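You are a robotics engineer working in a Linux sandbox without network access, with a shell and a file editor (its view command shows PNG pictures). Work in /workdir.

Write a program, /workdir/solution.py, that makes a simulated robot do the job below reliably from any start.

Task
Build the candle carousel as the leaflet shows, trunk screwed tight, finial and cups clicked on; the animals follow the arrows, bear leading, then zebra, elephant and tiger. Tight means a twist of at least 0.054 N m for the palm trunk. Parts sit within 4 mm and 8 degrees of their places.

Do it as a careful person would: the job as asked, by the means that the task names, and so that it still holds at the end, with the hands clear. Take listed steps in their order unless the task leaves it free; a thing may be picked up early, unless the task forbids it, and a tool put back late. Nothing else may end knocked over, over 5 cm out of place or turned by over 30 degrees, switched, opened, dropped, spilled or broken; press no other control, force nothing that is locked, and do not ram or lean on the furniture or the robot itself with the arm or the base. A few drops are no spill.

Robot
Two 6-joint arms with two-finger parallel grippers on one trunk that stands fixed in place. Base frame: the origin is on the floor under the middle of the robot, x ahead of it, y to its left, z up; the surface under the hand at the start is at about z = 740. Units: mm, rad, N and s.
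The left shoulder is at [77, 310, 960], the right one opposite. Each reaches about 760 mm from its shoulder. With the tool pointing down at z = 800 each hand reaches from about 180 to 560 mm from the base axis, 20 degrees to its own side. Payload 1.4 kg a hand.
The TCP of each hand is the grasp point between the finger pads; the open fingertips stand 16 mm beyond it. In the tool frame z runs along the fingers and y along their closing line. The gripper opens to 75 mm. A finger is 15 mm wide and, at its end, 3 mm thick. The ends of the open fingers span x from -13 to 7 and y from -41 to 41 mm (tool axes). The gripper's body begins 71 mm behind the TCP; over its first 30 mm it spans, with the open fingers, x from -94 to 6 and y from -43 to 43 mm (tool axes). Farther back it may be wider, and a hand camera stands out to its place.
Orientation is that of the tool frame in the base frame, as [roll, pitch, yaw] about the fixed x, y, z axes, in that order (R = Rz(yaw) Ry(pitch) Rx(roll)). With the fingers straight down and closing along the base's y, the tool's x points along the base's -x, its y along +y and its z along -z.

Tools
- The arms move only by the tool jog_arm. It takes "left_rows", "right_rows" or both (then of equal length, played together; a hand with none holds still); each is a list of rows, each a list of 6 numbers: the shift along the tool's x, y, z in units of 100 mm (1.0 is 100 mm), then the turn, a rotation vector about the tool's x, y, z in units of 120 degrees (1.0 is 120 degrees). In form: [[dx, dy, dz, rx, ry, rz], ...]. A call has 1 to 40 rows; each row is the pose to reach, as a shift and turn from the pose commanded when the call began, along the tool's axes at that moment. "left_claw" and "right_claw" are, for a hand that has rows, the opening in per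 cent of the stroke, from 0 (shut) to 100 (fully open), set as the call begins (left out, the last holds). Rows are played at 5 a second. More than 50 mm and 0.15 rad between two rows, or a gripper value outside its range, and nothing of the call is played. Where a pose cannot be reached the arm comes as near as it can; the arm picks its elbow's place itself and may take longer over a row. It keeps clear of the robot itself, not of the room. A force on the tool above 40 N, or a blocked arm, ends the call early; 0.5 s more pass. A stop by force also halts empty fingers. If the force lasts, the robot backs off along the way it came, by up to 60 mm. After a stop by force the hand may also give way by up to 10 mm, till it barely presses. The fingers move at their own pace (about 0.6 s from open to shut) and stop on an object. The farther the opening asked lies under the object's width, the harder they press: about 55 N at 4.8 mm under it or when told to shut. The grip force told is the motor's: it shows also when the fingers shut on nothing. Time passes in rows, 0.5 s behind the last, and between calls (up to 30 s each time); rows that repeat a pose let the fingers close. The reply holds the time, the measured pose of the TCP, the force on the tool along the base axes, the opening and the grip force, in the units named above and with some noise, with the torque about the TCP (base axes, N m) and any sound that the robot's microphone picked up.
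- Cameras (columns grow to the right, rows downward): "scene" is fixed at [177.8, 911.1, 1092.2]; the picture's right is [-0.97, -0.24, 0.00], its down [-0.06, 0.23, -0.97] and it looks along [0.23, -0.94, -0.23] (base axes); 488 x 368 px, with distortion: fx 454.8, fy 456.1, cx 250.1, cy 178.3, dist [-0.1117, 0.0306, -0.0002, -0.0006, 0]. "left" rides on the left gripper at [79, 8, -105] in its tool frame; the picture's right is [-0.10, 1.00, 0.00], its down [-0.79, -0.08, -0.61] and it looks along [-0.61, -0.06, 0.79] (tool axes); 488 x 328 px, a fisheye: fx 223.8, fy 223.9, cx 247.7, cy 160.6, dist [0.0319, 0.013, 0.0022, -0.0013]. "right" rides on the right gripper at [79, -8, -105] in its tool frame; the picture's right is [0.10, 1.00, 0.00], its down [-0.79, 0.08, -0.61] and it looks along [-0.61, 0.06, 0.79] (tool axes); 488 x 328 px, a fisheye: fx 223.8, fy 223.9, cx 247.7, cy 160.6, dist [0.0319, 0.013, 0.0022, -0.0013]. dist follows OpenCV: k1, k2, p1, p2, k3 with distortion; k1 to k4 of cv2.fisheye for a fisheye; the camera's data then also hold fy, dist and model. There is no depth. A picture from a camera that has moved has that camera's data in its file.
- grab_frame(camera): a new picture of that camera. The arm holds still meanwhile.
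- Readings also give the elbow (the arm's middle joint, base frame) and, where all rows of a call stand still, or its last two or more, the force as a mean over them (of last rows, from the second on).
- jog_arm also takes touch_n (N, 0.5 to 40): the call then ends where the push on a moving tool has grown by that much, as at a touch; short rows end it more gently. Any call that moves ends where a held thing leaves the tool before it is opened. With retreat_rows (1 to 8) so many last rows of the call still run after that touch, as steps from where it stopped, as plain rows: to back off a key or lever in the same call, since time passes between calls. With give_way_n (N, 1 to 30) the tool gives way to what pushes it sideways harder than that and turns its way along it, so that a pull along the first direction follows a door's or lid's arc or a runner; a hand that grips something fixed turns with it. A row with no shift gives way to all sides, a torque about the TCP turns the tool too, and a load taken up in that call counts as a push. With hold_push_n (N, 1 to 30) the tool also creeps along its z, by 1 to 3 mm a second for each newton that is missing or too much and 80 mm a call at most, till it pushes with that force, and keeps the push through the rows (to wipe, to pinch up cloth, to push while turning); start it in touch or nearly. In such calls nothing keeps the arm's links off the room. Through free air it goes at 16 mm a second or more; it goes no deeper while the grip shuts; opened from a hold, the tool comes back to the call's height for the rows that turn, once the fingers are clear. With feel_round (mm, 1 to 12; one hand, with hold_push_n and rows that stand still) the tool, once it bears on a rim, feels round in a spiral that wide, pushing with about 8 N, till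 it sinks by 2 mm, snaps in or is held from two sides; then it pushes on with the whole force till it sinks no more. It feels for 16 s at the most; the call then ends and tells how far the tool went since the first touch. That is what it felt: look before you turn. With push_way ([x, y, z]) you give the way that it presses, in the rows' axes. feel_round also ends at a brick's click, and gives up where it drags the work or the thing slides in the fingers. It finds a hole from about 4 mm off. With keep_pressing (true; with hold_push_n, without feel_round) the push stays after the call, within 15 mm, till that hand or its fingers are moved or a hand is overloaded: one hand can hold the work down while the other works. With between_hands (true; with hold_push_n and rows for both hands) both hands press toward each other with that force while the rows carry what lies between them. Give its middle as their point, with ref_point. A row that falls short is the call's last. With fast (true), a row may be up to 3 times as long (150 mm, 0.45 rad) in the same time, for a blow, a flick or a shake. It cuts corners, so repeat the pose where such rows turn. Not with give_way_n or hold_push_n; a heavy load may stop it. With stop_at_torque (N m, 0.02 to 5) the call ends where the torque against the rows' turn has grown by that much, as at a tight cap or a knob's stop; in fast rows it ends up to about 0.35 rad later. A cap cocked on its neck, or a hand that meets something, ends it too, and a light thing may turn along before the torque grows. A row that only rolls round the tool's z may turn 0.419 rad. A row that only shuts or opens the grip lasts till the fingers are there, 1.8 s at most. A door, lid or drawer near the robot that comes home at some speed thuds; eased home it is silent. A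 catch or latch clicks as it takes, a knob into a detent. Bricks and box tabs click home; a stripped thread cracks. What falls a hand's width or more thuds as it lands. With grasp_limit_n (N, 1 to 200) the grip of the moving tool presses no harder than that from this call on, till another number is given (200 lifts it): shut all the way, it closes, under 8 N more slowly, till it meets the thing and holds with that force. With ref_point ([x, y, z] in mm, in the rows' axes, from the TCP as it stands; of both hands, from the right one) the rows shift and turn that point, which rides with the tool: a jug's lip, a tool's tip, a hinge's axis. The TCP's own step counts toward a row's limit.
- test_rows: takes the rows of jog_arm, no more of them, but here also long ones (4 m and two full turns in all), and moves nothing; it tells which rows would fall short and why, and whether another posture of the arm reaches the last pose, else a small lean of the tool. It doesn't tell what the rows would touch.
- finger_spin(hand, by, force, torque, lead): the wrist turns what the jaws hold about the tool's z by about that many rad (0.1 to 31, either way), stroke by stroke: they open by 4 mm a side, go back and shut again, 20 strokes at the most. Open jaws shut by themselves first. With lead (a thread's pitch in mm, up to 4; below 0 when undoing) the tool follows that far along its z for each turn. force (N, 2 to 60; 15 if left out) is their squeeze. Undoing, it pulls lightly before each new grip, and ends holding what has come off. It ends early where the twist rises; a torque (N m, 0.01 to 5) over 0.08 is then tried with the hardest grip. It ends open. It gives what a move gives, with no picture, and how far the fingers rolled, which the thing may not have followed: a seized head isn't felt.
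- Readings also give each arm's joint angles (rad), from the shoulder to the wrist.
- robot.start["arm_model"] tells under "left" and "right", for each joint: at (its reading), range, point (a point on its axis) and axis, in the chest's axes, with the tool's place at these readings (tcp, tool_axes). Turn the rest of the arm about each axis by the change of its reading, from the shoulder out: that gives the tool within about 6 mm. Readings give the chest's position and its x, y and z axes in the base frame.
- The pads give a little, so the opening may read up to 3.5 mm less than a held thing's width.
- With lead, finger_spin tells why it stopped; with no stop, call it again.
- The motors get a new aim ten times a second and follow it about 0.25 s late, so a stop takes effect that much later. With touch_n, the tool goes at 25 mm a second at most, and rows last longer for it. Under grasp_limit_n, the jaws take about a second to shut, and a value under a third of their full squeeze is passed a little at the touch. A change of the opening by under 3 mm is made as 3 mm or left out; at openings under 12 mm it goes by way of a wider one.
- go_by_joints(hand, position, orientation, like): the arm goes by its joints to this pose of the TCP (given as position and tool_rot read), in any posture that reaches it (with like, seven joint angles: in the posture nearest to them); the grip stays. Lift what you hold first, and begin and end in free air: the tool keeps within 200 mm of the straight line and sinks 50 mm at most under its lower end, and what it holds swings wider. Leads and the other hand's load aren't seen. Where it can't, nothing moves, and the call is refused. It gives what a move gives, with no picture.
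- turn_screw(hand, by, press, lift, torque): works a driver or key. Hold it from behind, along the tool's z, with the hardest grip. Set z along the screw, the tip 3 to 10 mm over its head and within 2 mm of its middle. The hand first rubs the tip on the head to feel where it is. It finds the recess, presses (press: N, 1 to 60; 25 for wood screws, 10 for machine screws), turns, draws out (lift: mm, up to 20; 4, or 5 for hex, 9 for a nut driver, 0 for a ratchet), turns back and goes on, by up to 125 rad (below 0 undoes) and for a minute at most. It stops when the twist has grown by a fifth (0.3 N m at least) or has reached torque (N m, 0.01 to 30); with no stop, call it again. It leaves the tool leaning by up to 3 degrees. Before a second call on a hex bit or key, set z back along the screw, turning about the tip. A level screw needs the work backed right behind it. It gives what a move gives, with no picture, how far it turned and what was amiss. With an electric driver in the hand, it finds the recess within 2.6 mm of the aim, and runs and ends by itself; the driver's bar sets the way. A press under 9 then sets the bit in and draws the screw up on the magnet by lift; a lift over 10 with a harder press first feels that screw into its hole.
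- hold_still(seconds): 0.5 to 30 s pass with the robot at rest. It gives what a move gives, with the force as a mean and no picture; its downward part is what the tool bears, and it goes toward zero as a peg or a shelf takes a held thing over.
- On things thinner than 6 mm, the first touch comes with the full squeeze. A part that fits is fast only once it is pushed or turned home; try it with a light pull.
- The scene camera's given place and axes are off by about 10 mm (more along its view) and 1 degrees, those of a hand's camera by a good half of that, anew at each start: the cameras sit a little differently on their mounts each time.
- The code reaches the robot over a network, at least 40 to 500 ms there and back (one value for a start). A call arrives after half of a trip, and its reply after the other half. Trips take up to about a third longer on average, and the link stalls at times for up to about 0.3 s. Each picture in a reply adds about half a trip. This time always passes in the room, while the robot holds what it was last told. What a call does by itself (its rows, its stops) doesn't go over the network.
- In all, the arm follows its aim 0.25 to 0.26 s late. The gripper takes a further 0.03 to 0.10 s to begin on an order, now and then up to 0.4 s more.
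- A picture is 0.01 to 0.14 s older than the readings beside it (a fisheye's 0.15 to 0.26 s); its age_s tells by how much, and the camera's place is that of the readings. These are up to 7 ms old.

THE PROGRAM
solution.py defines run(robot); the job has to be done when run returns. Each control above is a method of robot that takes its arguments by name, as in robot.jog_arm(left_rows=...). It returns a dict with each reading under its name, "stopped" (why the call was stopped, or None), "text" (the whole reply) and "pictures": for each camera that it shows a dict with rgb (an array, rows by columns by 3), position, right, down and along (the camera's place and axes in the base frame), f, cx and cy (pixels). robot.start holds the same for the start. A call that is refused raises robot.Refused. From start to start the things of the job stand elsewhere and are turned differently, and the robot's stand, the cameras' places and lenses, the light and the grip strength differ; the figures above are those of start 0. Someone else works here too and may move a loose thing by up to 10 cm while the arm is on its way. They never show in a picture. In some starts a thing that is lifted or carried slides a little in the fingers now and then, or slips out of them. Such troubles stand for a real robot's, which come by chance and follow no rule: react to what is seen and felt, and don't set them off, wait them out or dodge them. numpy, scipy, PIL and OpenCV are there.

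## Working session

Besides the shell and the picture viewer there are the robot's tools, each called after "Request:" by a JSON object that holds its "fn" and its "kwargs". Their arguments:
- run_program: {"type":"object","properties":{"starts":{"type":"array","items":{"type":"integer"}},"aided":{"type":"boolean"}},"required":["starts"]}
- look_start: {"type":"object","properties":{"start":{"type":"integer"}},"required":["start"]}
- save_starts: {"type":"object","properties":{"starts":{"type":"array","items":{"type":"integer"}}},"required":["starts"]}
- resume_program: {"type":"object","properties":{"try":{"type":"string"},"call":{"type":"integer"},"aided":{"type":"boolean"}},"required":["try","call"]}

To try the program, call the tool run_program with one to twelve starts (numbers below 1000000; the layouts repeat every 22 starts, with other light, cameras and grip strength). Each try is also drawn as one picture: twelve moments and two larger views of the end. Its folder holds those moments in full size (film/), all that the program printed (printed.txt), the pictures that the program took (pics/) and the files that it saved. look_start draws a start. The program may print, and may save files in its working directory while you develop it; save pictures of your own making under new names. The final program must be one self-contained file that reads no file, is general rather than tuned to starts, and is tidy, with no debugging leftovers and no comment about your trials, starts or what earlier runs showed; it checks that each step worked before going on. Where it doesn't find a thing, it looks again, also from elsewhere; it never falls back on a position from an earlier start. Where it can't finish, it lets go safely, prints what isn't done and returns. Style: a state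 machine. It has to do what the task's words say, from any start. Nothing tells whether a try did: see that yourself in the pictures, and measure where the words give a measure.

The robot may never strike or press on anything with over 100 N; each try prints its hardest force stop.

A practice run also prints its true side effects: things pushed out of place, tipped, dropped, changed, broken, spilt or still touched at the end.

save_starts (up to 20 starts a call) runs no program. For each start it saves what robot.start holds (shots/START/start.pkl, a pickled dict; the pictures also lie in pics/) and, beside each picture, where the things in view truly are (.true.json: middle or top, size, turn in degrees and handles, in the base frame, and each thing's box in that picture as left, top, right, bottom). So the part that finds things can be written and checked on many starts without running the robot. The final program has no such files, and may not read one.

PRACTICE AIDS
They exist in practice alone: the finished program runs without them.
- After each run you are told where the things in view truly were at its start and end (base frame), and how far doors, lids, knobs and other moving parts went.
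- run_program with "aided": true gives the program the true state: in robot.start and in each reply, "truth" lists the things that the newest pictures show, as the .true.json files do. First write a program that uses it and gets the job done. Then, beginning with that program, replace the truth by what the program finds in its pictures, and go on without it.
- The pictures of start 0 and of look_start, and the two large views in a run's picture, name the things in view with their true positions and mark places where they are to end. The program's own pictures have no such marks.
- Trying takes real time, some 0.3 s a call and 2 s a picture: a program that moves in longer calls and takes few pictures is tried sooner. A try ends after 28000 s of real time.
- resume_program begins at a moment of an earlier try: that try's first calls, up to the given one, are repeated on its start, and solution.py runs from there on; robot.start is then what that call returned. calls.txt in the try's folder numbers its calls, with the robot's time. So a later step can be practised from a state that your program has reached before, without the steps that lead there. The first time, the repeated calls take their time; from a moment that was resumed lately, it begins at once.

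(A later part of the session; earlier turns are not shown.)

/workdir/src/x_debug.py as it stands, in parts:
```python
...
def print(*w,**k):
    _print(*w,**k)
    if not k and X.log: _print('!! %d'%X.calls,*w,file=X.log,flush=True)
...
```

Request:
{"fn": "run_program", "kwargs": {"starts": [165,166,167,168,169,170,171,172,173,174,175,176]}}

```text
start 165: the program ran to its end; ended at 2089 s after 1104 calls; force stops 0; side effects: none; picture: runs/059_start165/film.png
truly, at the start (base frame, mm): carousel base middle [383.0, -165.0, 770.0], turned -90.0 degrees; brass collar middle [255.0, -140.0, 748.0], turned 24.0 degrees; carousel turntable middle [488.0, -352.0, 761.0], turned -73.0 degrees; wooden tiger middle [199.0, -57.0, 758.0], turned 139.0 degrees; wooden elephant middle [508.0, 139.0, 760.0], turned 2.0 degrees; wooden zebra middle [208.0, 102.0, 763.0], turned 157.0 degrees; wooden bear middle [227.0, -218.0, 758.0], turned 101.0 degrees; palm crown middle [197.0, -339.0, 751.0], turned -97.0 degrees; carousel fan middle [329.0, -386.0, 754.0], turned 96.0 degrees; thin red candle middle [284.0, 75.0, 779.0], turned 87.0 degrees; thin red candle middle [334.0, 73.0, 779.0], turned 87.0 degrees; thin red candle middle [384.0, 70.0, 779.0], turned 87.0 degrees; thin red candle middle [434.0, 68.0, 779.0], turned 87.0 degrees; palm trunk middle [486.0, 15.0, 813.0], turned 87.0 degrees; brass finial middle [209.0, 21.0, 750.0], turned -90.0 degrees; candle cup middle [318.0, 166.0, 755.0], turned -1.0 degrees
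truly, at the end (base frame, mm): carousel base middle [383.0, -165.0, 770.0], turned -90.0 degrees; carousel turntable middle [383.0, -165.0, 795.0], turned 127.0 degrees; wooden tiger middle [411.0, -143.0, 796.0], turned 127.0 degrees; wooden elephant middle [360.0, -138.0, 798.0], turned -143.0 degrees; wooden zebra middle [356.0, -189.0, 801.0], turned -53.0 degrees; wooden bear middle [406.0, -192.0, 796.0], turned 38.0 degrees; palm crown middle [383.0, -166.0, 889.0], turned 169.0 degrees; carousel fan middle [383.0, -166.0, 914.0], turned 137.0 degrees; thin red candle middle [327.0, -220.0, 803.0], turned 17.0 degrees; thin red candle middle [438.0, -110.0, 803.0], turned 177.0 degrees; thin red candle middle [328.0, -110.0, 803.0], turned 49.0 degrees; thin red candle middle [438.0, -220.0, 803.0], turned -84.0 degrees; palm trunk middle [383.0, -165.0, 873.0], turned -146.0 degrees; brass finial middle [383.0, -165.0, 942.0], turned 113.0 degrees; candle cup middle [438.0, -110.0, 773.0], turned 37.0 degrees; candle cup middle [438.0, -220.0, 773.0], turned -46.0 degrees
pick: the crown is not where it was
insert: no room for the right hand at the cup
the carousel is built

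start 166: the program ran to its end; ended at 1582 s after 1065 calls; force stops 0; side effects: none; picture: runs/059_start166/film.png
truly, at the start (base frame, mm): carousel base middle [472.0, -147.0, 770.0], turned -91.0 degrees; brass collar middle [302.0, -280.0, 748.0], turned -171.0 degrees; carousel turntable middle [527.0, -372.0, 761.0], turned -73.0 degrees; wooden tiger middle [424.0, -350.0, 758.0], turned 81.0 degrees; wooden elephant middle [264.0, 201.0, 760.0], turned 90.0 degrees; wooden zebra middle [233.0, -52.0, 763.0], turned 95.0 degrees; wooden bear middle [251.0, 52.0, 758.0], turned 25.0 degrees; palm crown middle [296.0, -153.0, 751.0], turned -147.0 degrees; carousel fan middle [320.0, -392.0, 754.0], turned 97.0 degrees; thin red candle middle [340.0, 43.0, 779.0], turned 94.0 degrees; thin red candle middle [390.0, 46.0, 779.0], turned 94.0 degrees; thin red candle middle [440.0, 50.0, 779.0], turned 94.0 degrees; thin red candle middle [490.0, 53.0, 779.0], turned 94.0 degrees; palm trunk middle [548.0, 7.0, 813.0], turned 94.0 degrees; brass finial middle [419.0, 105.0, 750.0], turned 143.0 degrees; candle cup middle [379.0, 162.0, 755.0], turned -157.0 degrees
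truly, at the end (base frame, mm): carousel base middle [471.0, -147.0, 770.0], turned -91.0 degrees; carousel turntable middle [472.0, -147.0, 795.0], turned 133.0 degrees; wooden tiger middle [497.0, -173.0, 796.0], turned 43.0 degrees; wooden elephant middle [497.0, -122.0, 798.0], turned 133.0 degrees; wooden zebra middle [445.0, -122.0, 801.0], turned -137.0 degrees; wooden bear middle [448.0, -174.0, 796.0], turned -47.0 degrees; palm crown middle [472.0, -147.0, 889.0], turned -166.0 degrees; carousel fan middle [471.0, -147.0, 914.0], turned 155.0 degrees; thin red candle middle [528.0, -93.0, 803.0], turned 34.0 degrees; thin red candle middle [525.0, -204.0, 803.0], turned 51.0 degrees; thin red candle middle [417.0, -91.0, 803.0], turned 101.0 degrees; thin red candle middle [415.0, -201.0, 803.0], turned 93.0 degrees; palm trunk middle [472.0, -147.0, 873.0], turned -123.0 degrees; brass finial middle [472.0, -147.0, 942.0], turned 108.0 degrees; candle cup middle [415.0, -201.0, 773.0], turned -164.0 degrees; candle cup middle [525.0, -203.0, 773.0], turned 152.0 degrees
the carousel is built

start 167: the program ran to its end; ended at 2032 s after 1091 calls; force stops 0; side effects: none; picture: runs/059_start167/film.png
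truly, at the start (base frame, mm): carousel base middle [483.0, -215.0, 770.0], turned -90.0 degrees; brass collar middle [655.0, -261.0, 748.0], turned 137.0 degrees; carousel turntable middle [572.0, -413.0, 761.0], turned -79.0 degrees; wooden tiger middle [305.0, -493.0, 758.0], turned -70.0 degrees; wooden elephant middle [654.0, -5.0, 760.0], turned 97.0 degrees; wooden zebra middle [418.0, -347.0, 763.0], turned 103.0 degrees; wooden bear middle [289.0, 135.0, 758.0], turned -121.0 degrees; palm crown middle [319.0, -362.0, 751.0], turned 115.0 degrees; carousel fan middle [428.0, -460.0, 754.0], turned 100.0 degrees; thin red candle middle [314.0, -6.0, 779.0], turned 86.0 degrees; thin red candle middle [364.0, -10.0, 779.0], turned 86.0 degrees; thin red candle middle [414.0, -13.0, 779.0], turned 86.0 degrees; thin red candle middle [464.0, -17.0, 779.0], turned 86.0 degrees; palm trunk middle [515.0, -71.0, 813.0], turned 86.0 degrees; brass finial middle [558.0, 57.0, 750.0], turned -81.0 degrees; candle cup middle [339.0, -269.0, 755.0], turned -49.0 degrees
truly, at the end (base frame, mm): carousel base middle [482.0, -214.0, 770.0], turned -89.0 degrees; brass collar middle [482.0, -215.0, 766.0], turned 101.0 degrees; carousel turntable middle [482.0, -214.0, 795.0], turned 126.0 degrees; wooden tiger middle [511.0, -193.0, 796.0], turned 125.0 degrees; wooden elephant middle [460.0, -187.0, 798.0], turned -144.0 degrees; wooden zebra middle [455.0, -237.0, 801.0], turned -54.0 degrees; wooden bear middle [505.0, -242.0, 796.0], turned 35.0 degrees; palm crown middle [482.0, -214.0, 889.0], turned 144.0 degrees; carousel fan middle [482.0, -214.0, 914.0], turned 124.0 degrees; thin red candle middle [536.0, -159.0, 803.0], turned 76.0 degrees; thin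 red candle middle [538.0, -269.0, 803.0], turned 37.0 degrees; thin red candle middle [428.0, -270.0, 803.0], turned 56.0 degrees; thin red candle middle [427.0, -160.0, 803.0], turned 109.0 degrees; palm trunk middle [482.0, -214.0, 873.0], turned -127.0 degrees; brass finial middle [482.0, -214.0, 942.0], turned 149.0 degrees; candle cup middle [426.0, -160.0, 773.0], turned 8.0 degrees
the carousel is built

start 168: the program ran to its end; ended at 1991 s after 1137 calls; force stops 0; side effects: none; picture: runs/059_start168/film.png
truly, at the start (base frame, mm): carousel base middle [483.0, -215.0, 770.0], turned -90.0 degrees; brass collar middle [301.0, -138.0, 748.0], turned 44.0 degrees; carousel turntable middle [617.0, -386.0, 761.0], turned -180.0 degrees; wooden tiger middle [477.0, 90.0, 758.0], turned 107.0 degrees; wooden elephant middle [351.0, -206.0, 760.0], turned 67.0 degrees; wooden zebra middle [342.0, -451.0, 763.0], turned -79.0 degrees; wooden bear middle [418.0, 80.0, 758.0], turned -163.0 degrees; palm crown middle [324.0, -335.0, 751.0], turned 113.0 degrees; carousel fan middle [456.0, -446.0, 754.0], turned 110.0 degrees; thin red candle middle [347.0, 17.0, 779.0], turned 80.0 degrees; thin red candle middle [396.0, 9.0, 779.0], turned 80.0 degrees; thin red candle middle [445.0, 1.0, 779.0], turned 80.0 degrees; thin red candle middle [495.0, -7.0, 779.0], turned 80.0 degrees; palm trunk middle [541.0, -66.0, 813.0], turned 80.0 degrees; brass finial middle [663.0, 23.0, 750.0], turned 144.0 degrees; candle cup middle [625.0, -278.0, 755.0], turned -122.0 degrees
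truly, at the end (base frame, mm): carousel base middle [483.0, -215.0, 770.0], turned -90.0 degrees; carousel turntable middle [483.0, -215.0, 795.0], turned 27.0 degrees; wooden tiger middle [500.0, -247.0, 796.0], turned 27.0 degrees; wooden elephant middle [514.0, -197.0, 798.0], turned 117.0 degrees; wooden zebra middle [465.0, -184.0, 801.0], turned -153.0 degrees; wooden bear middle [452.0, -234.0, 796.0], turned -63.0 degrees; palm crown middle [483.0, -216.0, 889.0], turned 129.0 degrees; carousel fan middle [482.0, -215.0, 914.0], turned 128.0 degrees; thin red candle middle [538.0, -160.0, 803.0], turned 20.0 degrees; thin red candle middle [538.0, -270.0, 803.0], turned 40.0 degrees; thin red candle middle [427.0, -270.0, 803.0], turned 60.0 degrees; thin red candle middle [428.0, -160.0, 803.0], turned 90.0 degrees; palm trunk middle [483.0, -215.0, 873.0], turned -152.0 degrees; brass finial middle [483.0, -215.0, 942.0], turned -117.0 degrees; candle cup middle [428.0, -270.0, 773.0], turned -113.0 degrees; candle cup middle [538.0, -160.0, 773.0], turned 99.0 degrees
pick: the fingers shut to 0 mm on the fan
pick: the fan is not where it was
the carousel is built

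start 169: the program ran to its end; ended at 1797 s after 1075 calls; force stops 0; side effects: none; picture: runs/059_start169/film.png
truly, at the start (base frame, mm): carousel base middle [433.0, -115.0, 770.0], turned -90.0 degrees; brass collar middle [232.0, -42.0, 748.0], turned -82.0 degrees; carousel turntable middle [493.0, -322.0, 761.0], turned 178.0 degrees; wooden tiger middle [299.0, -26.0, 758.0], turned 132.0 degrees; wooden elephant middle [261.0, 75.0, 760.0], turned -72.0 degrees; wooden zebra middle [228.0, -137.0, 763.0], turned 168.0 degrees; wooden bear middle [292.0, -93.0, 758.0], turned 159.0 degrees; palm crown middle [254.0, -206.0, 751.0], turned -166.0 degrees; carousel fan middle [326.0, -343.0, 754.0], turned 172.0 degrees; thin red candle middle [332.0, 97.0, 779.0], turned 93.0 degrees; thin red candle middle [382.0, 99.0, 779.0], turned 93.0 degrees; thin red candle middle [432.0, 102.0, 779.0], turned 93.0 degrees; thin red candle middle [482.0, 104.0, 779.0], turned 93.0 degrees; palm trunk middle [539.0, 57.0, 813.0], turned 93.0 degrees; brass finial middle [557.0, -93.0, 750.0], turned -19.0 degrees; candle cup middle [371.0, 209.0, 755.0], turned -111.0 degrees
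truly, at the end (base frame, mm): carousel base middle [433.0, -115.0, 770.0], turned -90.0 degrees; carousel turntable middle [433.0, -115.0, 795.0], turned -51.0 degrees; wooden tiger middle [410.0, -87.0, 796.0], turned -142.0 degrees; wooden elephant middle [406.0, -139.0, 798.0], turned -51.0 degrees; wooden zebra middle [457.0, -142.0, 801.0], turned 39.0 degrees; wooden bear middle [459.0, -91.0, 796.0], turned 129.0 degrees; palm crown middle [433.0, -115.0, 889.0], turned -140.0 degrees; carousel fan middle [433.0, -115.0, 914.0], turned -156.0 degrees; thin red candle middle [488.0, -170.0, 803.0], turned -136.0 degrees; thin red candle middle [378.0, -171.0, 803.0], turned 74.0 degrees; thin red candle middle [378.0, -59.0, 803.0], turned 43.0 degrees; thin red candle middle [488.0, -59.0, 803.0], turned 12.0 degrees; palm trunk middle [433.0, -115.0, 873.0], turned -138.0 degrees; brass finial middle [433.0, -115.0, 942.0], turned -134.0 degrees; candle cup middle [488.0, -170.0, 773.0], turned -56.0 degrees; candle cup middle [488.0, -60.0, 773.0], turned 52.0 degrees
pick: the cup is not where it was
the carousel is built

start 170: the program ran to its end; ended at 1974 s after 1188 calls; force stops 0; side effects: none; picture: runs/059_start170/film.png
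truly, at the start (base frame, mm): carousel base middle [533.0, -115.0, 770.0], turned -90.0 degrees; brass collar middle [335.0, -381.0, 748.0], turned -83.0 degrees; carousel turntable middle [621.0, -296.0, 761.0], turned -78.0 degrees; wooden tiger middle [451.0, 193.0, 758.0], turned 84.0 degrees; wooden elephant middle [331.0, -170.0, 760.0], turned 143.0 degrees; wooden zebra middle [374.0, -50.0, 763.0], turned -8.0 degrees; wooden bear middle [682.0, -14.0, 758.0], turned 175.0 degrees; palm crown middle [366.0, -254.0, 751.0], turned 105.0 degrees; carousel fan middle [487.0, -336.0, 754.0], turned 91.0 degrees; thin red candle middle [460.0, 115.0, 779.0], turned 89.0 degrees; thin red candle middle [510.0, 114.0, 779.0], turned 89.0 degrees; thin red candle middle [560.0, 112.0, 779.0], turned 89.0 degrees; thin red candle middle [610.0, 111.0, 779.0], turned 89.0 degrees; palm trunk middle [664.0, 60.0, 813.0], turned 89.0 degrees; brass finial middle [662.0, -50.0, 750.0], turned 55.0 degrees; candle cup middle [351.0, 17.0, 755.0], turned 31.0 degrees
truly, at the end (base frame, mm): carousel base middle [496.0, -140.0, 770.0], turned -88.0 degrees; carousel turntable middle [496.0, -140.0, 795.0], turned 149.0 degrees; wooden tiger middle [465.0, -122.0, 796.0], turned -121.0 degrees; wooden elephant middle [480.0, -172.0, 798.0], turned -31.0 degrees; wooden zebra middle [528.0, -157.0, 801.0], turned 59.0 degrees; wooden bear middle [513.0, -108.0, 796.0], turned 150.0 degrees; palm crown middle [497.0, -140.0, 889.0], turned 130.0 degrees; carousel fan middle [496.0, -141.0, 914.0], turned 115.0 degrees; thin red candle middle [443.0, -197.0, 803.0], turned 79.0 degrees; thin red candle middle [440.0, -87.0, 803.0], turned 40.0 degrees; thin red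 candle middle [550.0, -83.0, 803.0], turned 21.0 degrees; thin red candle middle [553.0, -194.0, 803.0], turned 129.0 degrees; palm trunk middle [496.0, -140.0, 873.0], turned -101.0 degrees; brass finial middle [496.0, -140.0, 942.0], turned 124.0 degrees; candle cup middle [553.0, -194.0, 773.0], turned 151.0 degrees; candle cup middle [440.0, -87.0, 773.0], turned -71.0 degrees
pick: the bear is not where it was
the carousel is built

start 171: the program ran to its end; ended at 1728 s after 1163 calls; force stops 0; side effects: none; picture: runs/059_start171/film.png
truly, at the start (base frame, mm): carousel base middle [584.0, -91.0, 770.0], turned -86.0 degrees; brass collar middle [682.0, -417.0, 748.0], turned 32.0 degrees; carousel turntable middle [638.0, -328.0, 761.0], turned -95.0 degrees; wooden tiger middle [330.0, 6.0, 758.0], turned -21.0 degrees; wooden elephant middle [353.0, 57.0, 760.0], turned 84.0 degrees; wooden zebra middle [418.0, -46.0, 763.0], turned -87.0 degrees; wooden bear middle [427.0, -182.0, 758.0], turned 130.0 degrees; palm crown middle [381.0, -262.0, 751.0], turned 105.0 degrees; carousel fan middle [473.0, -371.0, 754.0], turned 100.0 degrees; thin red candle middle [443.0, 110.0, 779.0], turned 90.0 degrees; thin red candle middle [493.0, 110.0, 779.0], turned 90.0 degrees; thin red candle middle [543.0, 110.0, 779.0], turned 90.0 degrees; thin red candle middle [593.0, 110.0, 779.0], turned 90.0 degrees; palm trunk middle [648.0, 60.0, 813.0], turned 90.0 degrees; brass finial middle [683.0, 148.0, 750.0], turned 140.0 degrees; candle cup middle [619.0, 194.0, 755.0], turned 33.0 degrees
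truly, at the end (base frame, mm): carousel base middle [504.0, -169.0, 770.0], turned -85.0 degrees; carousel turntable middle [504.0, -169.0, 795.0], turned 136.0 degrees; wooden tiger middle [529.0, -143.0, 796.0], turned 135.0 degrees; wooden elephant middle [477.0, -145.0, 798.0], turned -134.0 degrees; wooden zebra middle [481.0, -196.0, 801.0], turned -44.0 degrees; wooden bear middle [531.0, -192.0, 796.0], turned 46.0 degrees; palm crown middle [504.0, -169.0, 889.0], turned 126.0 degrees; carousel fan middle [504.0, -169.0, 914.0], turned 136.0 degrees; thin red candle middle [554.0, -109.0, 803.0], turned 35.0 degrees; thin red candle middle [444.0, -119.0, 803.0], turned 45.0 degrees; thin red candle middle [454.0, -229.0, 803.0], turned 85.0 degrees; thin red candle middle [564.0, -218.0, 803.0], turned 127.0 degrees; palm trunk middle [504.0, -169.0, 873.0], turned -114.0 degrees; brass finial middle [504.0, -169.0, 942.0], turned 131.0 degrees; candle cup middle [454.0, -229.0, 773.0], turned -20.0 degrees; candle cup middle [444.0, -119.0, 773.0], turned 99.0 degrees
the carousel is built

start 172: the program ran to its end; ended at 1645 s after 1099 calls; force stops 0; side effects: none; picture: runs/059_start172/film.png
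truly, at the start (base frame, mm): carousel base middle [417.0, -148.0, 770.0], turned 172.0 degrees; brass collar middle [357.0, 48.0, 748.0], turned 80.0 degrees; carousel turntable middle [602.0, -379.0, 761.0], turned -60.0 degrees; wooden tiger middle [282.0, -173.0, 758.0], turned -88.0 degrees; wooden elephant middle [385.0, 158.0, 760.0], turned 177.0 degrees; wooden zebra middle [477.0, -294.0, 763.0], turned -10.0 degrees; wooden bear middle [335.0, -13.0, 758.0], turned -1.0 degrees; palm crown middle [291.0, -318.0, 751.0], turned 81.0 degrees; carousel fan middle [429.0, -405.0, 754.0], turned 97.0 degrees; thin red candle middle [410.0, 66.0, 779.0], turned 87.0 degrees; thin red candle middle [460.0, 64.0, 779.0], turned 87.0 degrees; thin red candle middle [510.0, 61.0, 779.0], turned 87.0 degrees; thin red candle middle [560.0, 59.0, 779.0], turned 87.0 degrees; palm trunk middle [612.0, 6.0, 813.0], turned 87.0 degrees; brass finial middle [672.0, 76.0, 750.0], turned -24.0 degrees; candle cup middle [339.0, 108.0, 755.0], turned 163.0 degrees
truly, at the end (base frame, mm): carousel base middle [417.0, -148.0, 770.0], turned 172.0 degrees; carousel turntable middle [416.0, -148.0, 795.0], turned 132.0 degrees; wooden tiger middle [390.0, -172.0, 796.0], turned -48.0 degrees; wooden elephant middle [441.0, -173.0, 798.0], turned 42.0 degrees; wooden zebra middle [442.0, -123.0, 801.0], turned 132.0 degrees; wooden bear middle [391.0, -123.0, 796.0], turned -138.0 degrees; palm crown middle [417.0, -148.0, 889.0], turned 142.0 degrees; carousel fan middle [416.0, -148.0, 914.0], turned 133.0 degrees; thin red candle middle [370.0, -86.0, 803.0], turned 68.0 degrees; thin red candle middle [354.0, -195.0, 803.0], turned 89.0 degrees; thin red candle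 middle [479.0, -101.0, 803.0], turned 19.0 degrees; thin red candle middle [463.0, -210.0, 803.0], turned 149.0 degrees; palm trunk middle [416.0, -148.0, 873.0], turned -141.0 degrees; brass finial middle [416.0, -148.0, 942.0], turned -32.0 degrees; candle cup middle [479.0, -101.0, 773.0], turned 125.0 degrees; candle cup middle [370.0, -86.0, 773.0], turned -152.0 degrees
the carousel is built

start 173: the program ran to its end; ended at 1834 s after 1205 calls; force stops 0; side effects: none; picture: runs/059_start173/film.png
truly, at the start (base frame, mm): carousel base middle [555.0, -116.0, 770.0], turned 167.0 degrees; brass collar middle [359.0, -59.0, 748.0], turned -89.0 degrees; carousel turntable middle [661.0, -323.0, 761.0], turned 17.0 degrees; wooden tiger middle [357.0, 8.0, 758.0], turned 125.0 degrees; wooden elephant middle [363.0, 76.0, 760.0], turned 8.0 degrees; wooden zebra middle [397.0, 200.0, 763.0], turned 31.0 degrees; wooden bear middle [314.0, 173.0, 758.0], turned -93.0 degrees; palm crown middle [374.0, -270.0, 751.0], turned 113.0 degrees; carousel fan middle [498.0, -338.0, 754.0], turned 84.0 degrees; thin red candle middle [428.0, 87.0, 779.0], turned 92.0 degrees; thin red candle middle [478.0, 89.0, 779.0], turned 92.0 degrees; thin red candle middle [528.0, 90.0, 779.0], turned 92.0 degrees; thin red candle middle [578.0, 92.0, 779.0], turned 92.0 degrees; palm trunk middle [635.0, 44.0, 813.0], turned 92.0 degrees; brass finial middle [670.0, 143.0, 750.0], turned 2.0 degrees; candle cup middle [430.0, 149.0, 755.0], turned -72.0 degrees
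truly, at the end (base frame, mm): carousel base middle [496.0, -144.0, 770.0], turned 170.0 degrees; carousel turntable middle [496.0, -144.0, 795.0], turned -138.0 degrees; wooden tiger middle [521.0, -170.0, 796.0], turned 42.0 degrees; wooden elephant middle [522.0, -119.0, 798.0], turned 132.0 degrees; wooden zebra middle [472.0, -119.0, 801.0], turned -138.0 degrees; wooden bear middle [472.0, -170.0, 796.0], turned -48.0 degrees; palm crown middle [496.0, -145.0, 889.0], turned 133.0 degrees; carousel fan middle [497.0, -145.0, 914.0], turned 116.0 degrees; thin red candle middle [541.0, -209.0, 803.0], turned 71.0 degrees; thin red candle middle [452.0, -80.0, 803.0], turned 52.0 degrees; thin red candle middle [432.0, -189.0, 803.0], turned 81.0 degrees; thin red candle middle [561.0, -100.0, 803.0], turned 21.0 degrees; palm trunk middle [496.0, -144.0, 873.0], turned -115.0 degrees; brass finial middle [496.0, -144.0, 942.0], turned 9.0 degrees; candle cup middle [541.0, -209.0, 773.0], turned -22.0 degrees; candle cup middle [561.0, -100.0, 773.0], turned -9.0 degrees
pick: the trunk is not where it was
the carousel is built

start 174: the program ran to its end; ended at 1992 s after 1110 calls; force stops 0; side effects: none; picture: runs/059_start174/film.png
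truly, at the start (base frame, mm): carousel base middle [567.0, -124.0, 770.0], turned -1.0 degrees; brass collar middle [359.0, -178.0, 748.0], turned 130.0 degrees; carousel turntable middle [626.0, -300.0, 761.0], turned 175.0 degrees; wooden tiger middle [542.0, 149.0, 758.0], turned -120.0 degrees; wooden elephant middle [342.0, 129.0, 760.0], turned -18.0 degrees; wooden zebra middle [346.0, 66.0, 763.0], turned 47.0 degrees; wooden bear middle [413.0, 135.0, 758.0], turned 27.0 degrees; palm crown middle [341.0, -382.0, 751.0], turned 63.0 degrees; carousel fan middle [472.0, -407.0, 754.0], turned 95.0 degrees; thin red candle middle [432.0, 68.0, 779.0], turned 89.0 degrees; thin red candle middle [482.0, 67.0, 779.0], turned 89.0 degrees; thin red candle middle [532.0, 66.0, 779.0], turned 89.0 degrees; thin red candle middle [582.0, 65.0, 779.0], turned 89.0 degrees; palm trunk middle [636.0, 14.0, 813.0], turned 89.0 degrees; brass finial middle [689.0, 72.0, 750.0], turned 158.0 degrees; candle cup middle [405.0, -101.0, 755.0], turned 94.0 degrees
truly, at the end (base frame, mm): carousel base middle [502.0, -155.0, 770.0], turned -9.0 degrees; carousel turntable middle [502.0, -155.0, 795.0], turned -72.0 degrees; wooden tiger middle [468.0, -166.0, 796.0], turned -72.0 degrees; wooden elephant middle [515.0, -188.0, 798.0], turned 18.0 degrees; wooden zebra middle [535.0, -142.0, 801.0], turned 108.0 degrees; wooden bear middle [489.0, -121.0, 796.0], turned -162.0 degrees; palm crown middle [502.0, -155.0, 889.0], turned 98.0 degrees; carousel fan middle [502.0, -155.0, 914.0], turned 123.0 degrees; thin red candle middle [565.0, -109.0, 803.0], turned 33.0 degrees; thin red candle middle [439.0, -201.0, 803.0], turned 50.0 degrees; thin red candle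 middle [456.0, -92.0, 803.0], turned 71.0 degrees; thin red candle middle [548.0, -218.0, 803.0], turned 128.0 degrees; palm trunk middle [502.0, -155.0, 873.0], turned -143.0 degrees; brass finial middle [502.0, -155.0, 942.0], turned 173.0 degrees; candle cup middle [456.0, -92.0, 773.0], turned 115.0 degrees; candle cup middle [565.0, -109.0, 773.0], turned 109.0 degrees
the carousel is built

start 175: the program ran to its end; ended at 1851 s after 1268 calls; force stops 0; side effects: none; picture: runs/059_start175/film.png
truly, at the start (base frame, mm): carousel base middle [531.0, -161.0, 770.0], turned -88.0 degrees; brass collar middle [338.0, -84.0, 748.0], turned 179.0 degrees; carousel turntable middle [638.0, -347.0, 761.0], turned -76.0 degrees; wooden tiger middle [363.0, -151.0, 758.0], turned 114.0 degrees; wooden elephant middle [452.0, 147.0, 760.0], turned 45.0 degrees; wooden zebra middle [318.0, -225.0, 763.0], turned 88.0 degrees; wooden bear middle [525.0, 122.0, 758.0], turned -18.0 degrees; palm crown middle [331.0, -327.0, 751.0], turned 33.0 degrees; carousel fan middle [486.0, -402.0, 754.0], turned 90.0 degrees; thin red candle middle [429.0, 58.0, 779.0], turned 84.0 degrees; thin red candle middle [479.0, 53.0, 779.0], turned 84.0 degrees; thin red candle middle [529.0, 48.0, 779.0], turned 84.0 degrees; thin red candle middle [579.0, 43.0, 779.0], turned 84.0 degrees; palm trunk middle [628.0, -12.0, 813.0], turned 84.0 degrees; brass finial middle [681.0, -175.0, 750.0], turned -70.0 degrees; candle cup middle [586.0, 147.0, 755.0], turned -46.0 degrees
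truly, at the end (base frame, mm): carousel base middle [531.0, -161.0, 770.0], turned -88.0 degrees; carousel turntable middle [531.0, -161.0, 795.0], turned 116.0 degrees; wooden tiger middle [563.0, -145.0, 796.0], turned 116.0 degrees; wooden elephant middle [513.0, -129.0, 798.0], turned -154.0 degrees; wooden zebra middle [499.0, -178.0, 801.0], turned -65.0 degrees; wooden bear middle [549.0, -192.0, 796.0], turned 26.0 degrees; palm crown middle [531.0, -161.0, 889.0], turned 64.0 degrees; carousel fan middle [531.0, -161.0, 914.0], turned 130.0 degrees; thin red candle middle [588.0, -214.0, 803.0], turned -164.0 degrees; thin red candle middle [584.0, -104.0, 803.0], turned 16.0 degrees; thin red candle middle [474.0, -107.0, 803.0], turned 45.0 degrees; thin red candle middle [477.0, -218.0, 803.0], turned 76.0 degrees; palm trunk middle [531.0, -161.0, 873.0], turned -139.0 degrees; brass finial middle [531.0, -161.0, 942.0], turned -151.0 degrees; candle cup middle [587.0, -214.0, 773.0], turned 51.0 degrees; candle cup middle [477.0, -217.0, 773.0], turned 94.0 degrees
pick: the finial lies otherwise than it seemed
pick: the zebra is not where it was
the carousel is built

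start 176: the program ran to its end; ended at 1856 s after 1175 calls; force stops 0; side effects: none; picture: runs/059_start176/film.png
truly, at the start (base frame, mm): carousel base middle [485.0, -131.0, 770.0], turned -91.0 degrees; brass collar middle [389.0, 12.0, 748.0], turned -13.0 degrees; carousel turntable middle [595.0, -342.0, 761.0], turned 123.0 degrees; wooden tiger middle [291.0, 55.0, 758.0], turned 34.0 degrees; wooden elephant middle [370.0, 184.0, 760.0], turned 131.0 degrees; wooden zebra middle [276.0, 190.0, 763.0], turned 2.0 degrees; wooden bear middle [316.0, -58.0, 758.0], turned -130.0 degrees; palm crown middle [322.0, -300.0, 751.0], turned 98.0 degrees; carousel fan middle [428.0, -360.0, 754.0], turned 100.0 degrees; thin red candle middle [389.0, 123.0, 779.0], turned 88.0 degrees; thin red candle middle [439.0, 121.0, 779.0], turned 88.0 degrees; thin red candle middle [489.0, 120.0, 779.0], turned 88.0 degrees; thin red candle middle [539.0, 118.0, 779.0], turned 88.0 degrees; palm trunk middle [592.0, 66.0, 813.0], turned 88.0 degrees; brass finial middle [612.0, -92.0, 750.0], turned 63.0 degrees; candle cup middle [636.0, -19.0, 755.0], turned 72.0 degrees
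truly, at the end (base frame, mm): carousel base middle [485.0, -131.0, 770.0], turned -91.0 degrees; carousel turntable middle [485.0, -132.0, 795.0], turned -37.0 degrees; wooden tiger middle [457.0, -110.0, 796.0], turned -127.0 degrees; wooden elephant middle [466.0, -162.0, 798.0], turned -37.0 degrees; wooden zebra middle [515.0, -152.0, 801.0], turned 53.0 degrees; wooden bear middle [506.0, -101.0, 796.0], turned 143.0 degrees; palm crown middle [485.0, -131.0, 889.0], turned 114.0 degrees; carousel fan middle [485.0, -132.0, 914.0], turned 134.0 degrees; thin red candle middle [540.0, -187.0, 803.0], turned -153.0 degrees; thin red candle middle [541.0, -77.0, 803.0], turned -2.0 degrees; thin red candle middle [431.0, -76.0, 803.0], turned 37.0 degrees; thin red candle middle [429.0, -185.0, 803.0], turned 87.0 degrees; palm trunk middle [485.0, -132.0, 873.0], turned -139.0 degrees; brass finial middle [485.0, -132.0, 942.0], turned 117.0 degrees; candle cup middle [429.0, -186.0, 773.0], turned 120.0 degrees; candle cup middle [541.0, -77.0, 773.0], turned -27.0 degrees
the carousel is built
```

```bash
cd /workdir; cmp solution.py final_v1.py && echo same; ls runs/059_start165 runs/059_start165/film; cat > chk.py <<'E'
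import numpy as np
# true end states as told by the practice run: base; turntable; tiger, elephant, zebra, bear (x,y,z,yaw); crown, fan, trunk, finial; candles
D={165:[(383,-165),(383,-165,795),(411,-143,796,127),(360,-138,798,-143),(356,-189,801,-53),(406,-192,796,38),(383,-166,889),(383,-166,914),(383,-165,873),(383,-165,942),[(327,-220),(438,-110),(328,-110),(438,-220)]],
166:[(471,-147),(472,-147,795),(497,-173,796,43),(497,-122,798,133),(445,-122,801,-137),(448,-174,796,-47),(472,-147,889),(471,-147,914),(472,-147,873),(472,-147,942),[(528,-93),(525,-204),(417,-91),(415,-201)]],
167:[(482,-214),(482,-214,795),(511,-193,796,125),(460,-187,798,-144),(455,-237,801,-54),(505,-242,796,35),(482,-214,889),(482,-214,914),(482,-214,873),(482,-214,942),[(536,-159),(538,-269),(428,-270),(427,-160)]],
168:[(483,-215),(483,-215,795),(500,-247,796,27),(514,-197,798,117),(465,-184,801,-153),(452,-234,796,-63),(483,-216,889),(482,-215,914),(483,-215,873),(483,-215,942),[(538,-160),(538,-270),(427,-270),(428,-160)]],
169:[(433,-115),(433,-115,795),(410,-87,796,-142),(406,-139,798,-51),(457,-142,801,39),(459,-91,796,129),(433,-115,889),(433,-115,914),(433,-115,873),(433,-115,942),[(488,-170),(378,-171),(378,-59),(488,-59)]],
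170:[(496,-140),(496,-140,795),(465,-122,796,-121),(480,-172,798,-31),(528,-157,801,59),(513,-108,796,150),(497,-140,889),(496,-141,914),(496,-140,873),(496,-140,942),[(443,-197),(440,-87),(550,-83),(553,-194)]],
171:[(504,-169),(504,-169,795),(529,-143,796,135),(477,-145,798,-134),(481,-196,801,-44),(531,-192,796,46),(504,-169,889),(504,-169,914),(504,-169,873),(504,-169,942),[(554,-109),(444,-119),(454,-229),(564,-218)]],
172:[(417,-148),(416,-148,795),(390,-172,796,-48),(441,-173,798,42),(442,-123,801,132),(391,-123,796,-138),(417,-148,889),(416,-148,914),(416,-148,873),(416,-148,942),[(370,-86),(354,-195),(479,-101),(463,-210)]],
173:[(496,-144),(496,-144,795),(521,-170,796,42),(522,-119,798,132),(472,-119,801,-138),(472,-170,796,-48),(496,-145,889),(497,-145,914),(496,-144,873),(496,-144,942),[(541,-209),(452,-80),(432,-189),(561,-100)]],
174:[(502,-155),(502,-155,795),(468,-166,796,-72),(515,-188,798,18),(535,-142,801,108),(489,-121,796,-162),(502,-155,889),(502,-155,914),(502,-155,873),(502,-155,942),[(565,-109),(439,-201),(456,-92),(548,-218)]],
175:[(531,-161),(531,-161,795),(563,-145,796,116),(513,-129,798,-154),(499,-178,801,-65),(549,-192,796,26),(531,-161,889),(531,-161,914),(531,-161,873),(531,-161,942),[(588,-214),(584,-104),(474,-107),(477,-218)]],
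176:[(485,-131),(485,-132,795),(457,-110,796,-127),(466,-162,798,-37),(515,-152,801,53),(506,-101,796,143),(485,-131,889),(485,-132,914),(485,-132,873),(485,-132,942),[(540,-187),(541,-77),(431,-76),(429,-185)]]}
w=lambda a:(a+180)%360-180
for k,d in D.items():
    c=np.array(d[0],float); A=np.array(d[2:6],float); r=A[:,:2]-c; b=np.degrees(np.arctan2(r[:,1],r[:,0]))
    print(k,'radius',np.hypot(*r.T).round(),'steps tig>ele>zeb>bear',w(np.diff(A[:,3])),'facing err',w(A[:,3]-b-90).round(),'dz',A[:,2]-[796,798,801,796],
      'axis off',max(np.hypot(*(np.array(p[:2])-c)) for p in [d[1]]+d[6:10]).round(1),'z',[p[2] for p in [d[1]]+d[6:10]],'candle r',np.hypot(*(np.array(d[10])-c).T).round())
E
python3 chk.py
```

```text
same
runs/059_start165:
calls.txt
film
film.png
pics
printed.txt
solution.py

runs/059_start165/film:
00_0s.png
01_50s.png
02_102s.png
03_204s.png
04_318s.png
05_488s.png
06_764s.png
07_945s.png
08_1170s.png
09_1445s.png
10_1780s.png
11_2089s.png
165 radius [36. 35. 36. 35.] steps tig>ele>zeb>bear [90. 90. 91.] facing err [-1. -3. -5. -2.] dz [0. 0. 0. 0.] axis off 1.0 z [795, 889, 914, 873, 942] candle r [78. 78. 78. 78.]
166 radius [37. 36. 36. 35.] steps tig>ele>zeb>bear [90. 90. 90.] facing err [-2. -1. -3. -7.] dz [0. 0. 0. 0.] axis off 1.0 z [795, 889, 914, 873, 942] candle r [79. 79. 78. 78.]
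167 radius [36. 35. 35. 36.] steps tig>ele>zeb>bear [91. 90. 89.] facing err [-1. -3. -4. -4.] dz [0. 0. 0. 0.] axis off 0.0 z [795, 889, 914, 873, 942] candle r [77. 78. 78. 77.]
168 radius [36. 36. 36. 36.] steps tig>ele>zeb>bear [90. 90. 90.] facing err [-1. -3. -3. -5.] dz [0. 0. 0. 0.] axis off 1.0 z [795, 889, 914, 873, 942] candle r [78. 78. 78. 78.]
169 radius [36. 36. 36. 35.] steps tig>ele>zeb>bear [91. 90. 90.] facing err [-1. -3. -3. -4.] dz [0. 0. 0. 0.] axis off 0.0 z [795, 889, 914, 873, 942] candle r [78. 78. 78. 78.]
170 radius [36. 36. 36. 36.] steps tig>ele>zeb>bear [90. 90. 91.] facing err [-1. -4. -3. -2.] dz [0. 0. 0. 0.] axis off 1.0 z [795, 889, 914, 873, 942] candle r [78. 77. 79. 79.]
171 radius [36. 36. 35. 35.] steps tig>ele>zeb>bear [91. 90. 90.] facing err [-1. -2. -4. -4.] dz [0. 0. 0. 0.] axis off 0.0 z [795, 889, 914, 873, 942] candle r [78. 78. 78. 77.]
172 radius [36. 35. 35. 36.] steps tig>ele>zeb>bear [90. 90. 90.] facing err [ 0. -2. -3. -4.] dz [0. 0. 0. 0.] axis off 1.0 z [795, 889, 914, 873, 942] candle r [78. 79. 78. 77.]
173 radius [36. 36. 35. 35.] steps tig>ele>zeb>bear [90. 90. 90.] facing err [-2. -2. -2. -5.] dz [0. 0. 0. 0.] axis off 1.4 z [795, 889, 914, 873, 942] candle r [79. 78. 78. 78.]
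174 radius [36. 35. 35. 36.] steps tig>ele>zeb>bear [90. 90. 90.] facing err [ 0. -4. -4. -3.] dz [0. 0. 0. 0.] axis off 0.0 z [795, 889, 914, 873, 942] candle r [78. 78. 78. 78.]
175 radius [36. 37. 36. 36.] steps tig>ele>zeb>bear [90. 89. 91.] facing err [-1. -3. -3. -4.] dz [0. 0. 0. 0.] axis off 0.0 z [795, 889, 914, 873, 942] candle r [78. 78. 79. 79.]
176 radius [35. 36. 37. 37.] steps tig>ele>zeb>bear [90. 90. 90.] facing err [-0. -5. -2. -2.] dz [0. 0. 0. 0.] axis off 1.0 z [795, 889, 914, 873, 942] candle r [78. 78. 77. 78.]
```

View /workdir/runs/059_start168/film.png

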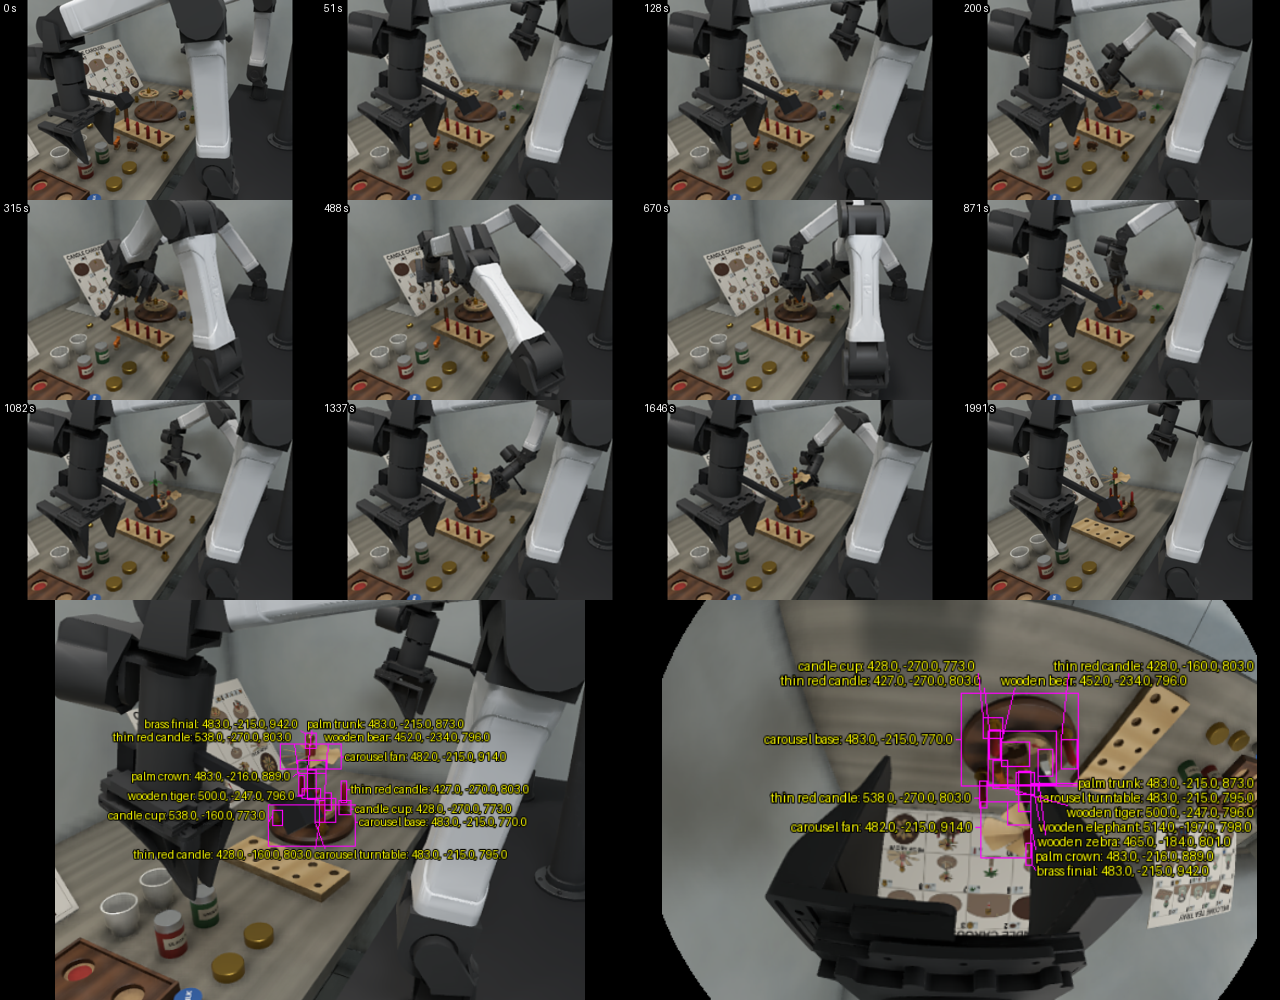

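```bash
cd /workdir; head -5 runs/059_start168/calls.txt | cut -c1-300; echo; cut -d' ' -f1-6 runs/059_start168/calls.txt | awk '{print $2,$3}' | head -3; for d in runs/059_*; do echo $d $(grep -c -i snap $d/calls.txt) $(grep -c -i "thud\|crack\|left the tool\|stopped" $d/calls.txt); done; ls runs/059_start168/pics | head -5; ls runs/059_start168/pics | wc -l
```

```text
1 0.9 s go_by_joints
2 2.7 s jog_arm
3 3.8 s go_by_joints
4 5.6 s jog_arm
5 7.6 s jog_arm

0.9 s
2.7 s
3.8 s
runs/059_start165 0 0
runs/059_start166 0 0
runs/059_start167 0 0
runs/059_start168 0 0
runs/059_start169 0 0
runs/059_start170 0 0
runs/059_start171 0 0
runs/059_start172 0 0
runs/059_start173 0 0
runs/059_start174 0 0
runs/059_start175 0 0
runs/059_start176 0 0
000_left.json
000_left.png
000_right.json
000_right.png
000_scene.json
680
```

```bash
cd /workdir; python3 - <<'E'
import cv2,glob,numpy as np
ims=[]
for d in sorted(glob.glob('runs/059_start*')):
    im=cv2.imread(sorted(glob.glob(d+'/film/*.png'))[-1]); h,w=im.shape[:2]
    c=cv2.resize(im[int(h*.2):int(h*.8),int(w*.25):int(w*.85)],(400,300),interpolation=cv2.INTER_CUBIC)
    cv2.putText(c,d[-3:],(4,18),0,.6,(0,255,255),2); ims.append(c)
cv2.imwrite('v/a.png',np.vstack([np.hstack(ims[i:i+4]) for i in (0,4,8)]))
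E
```

```text
(no output)
```

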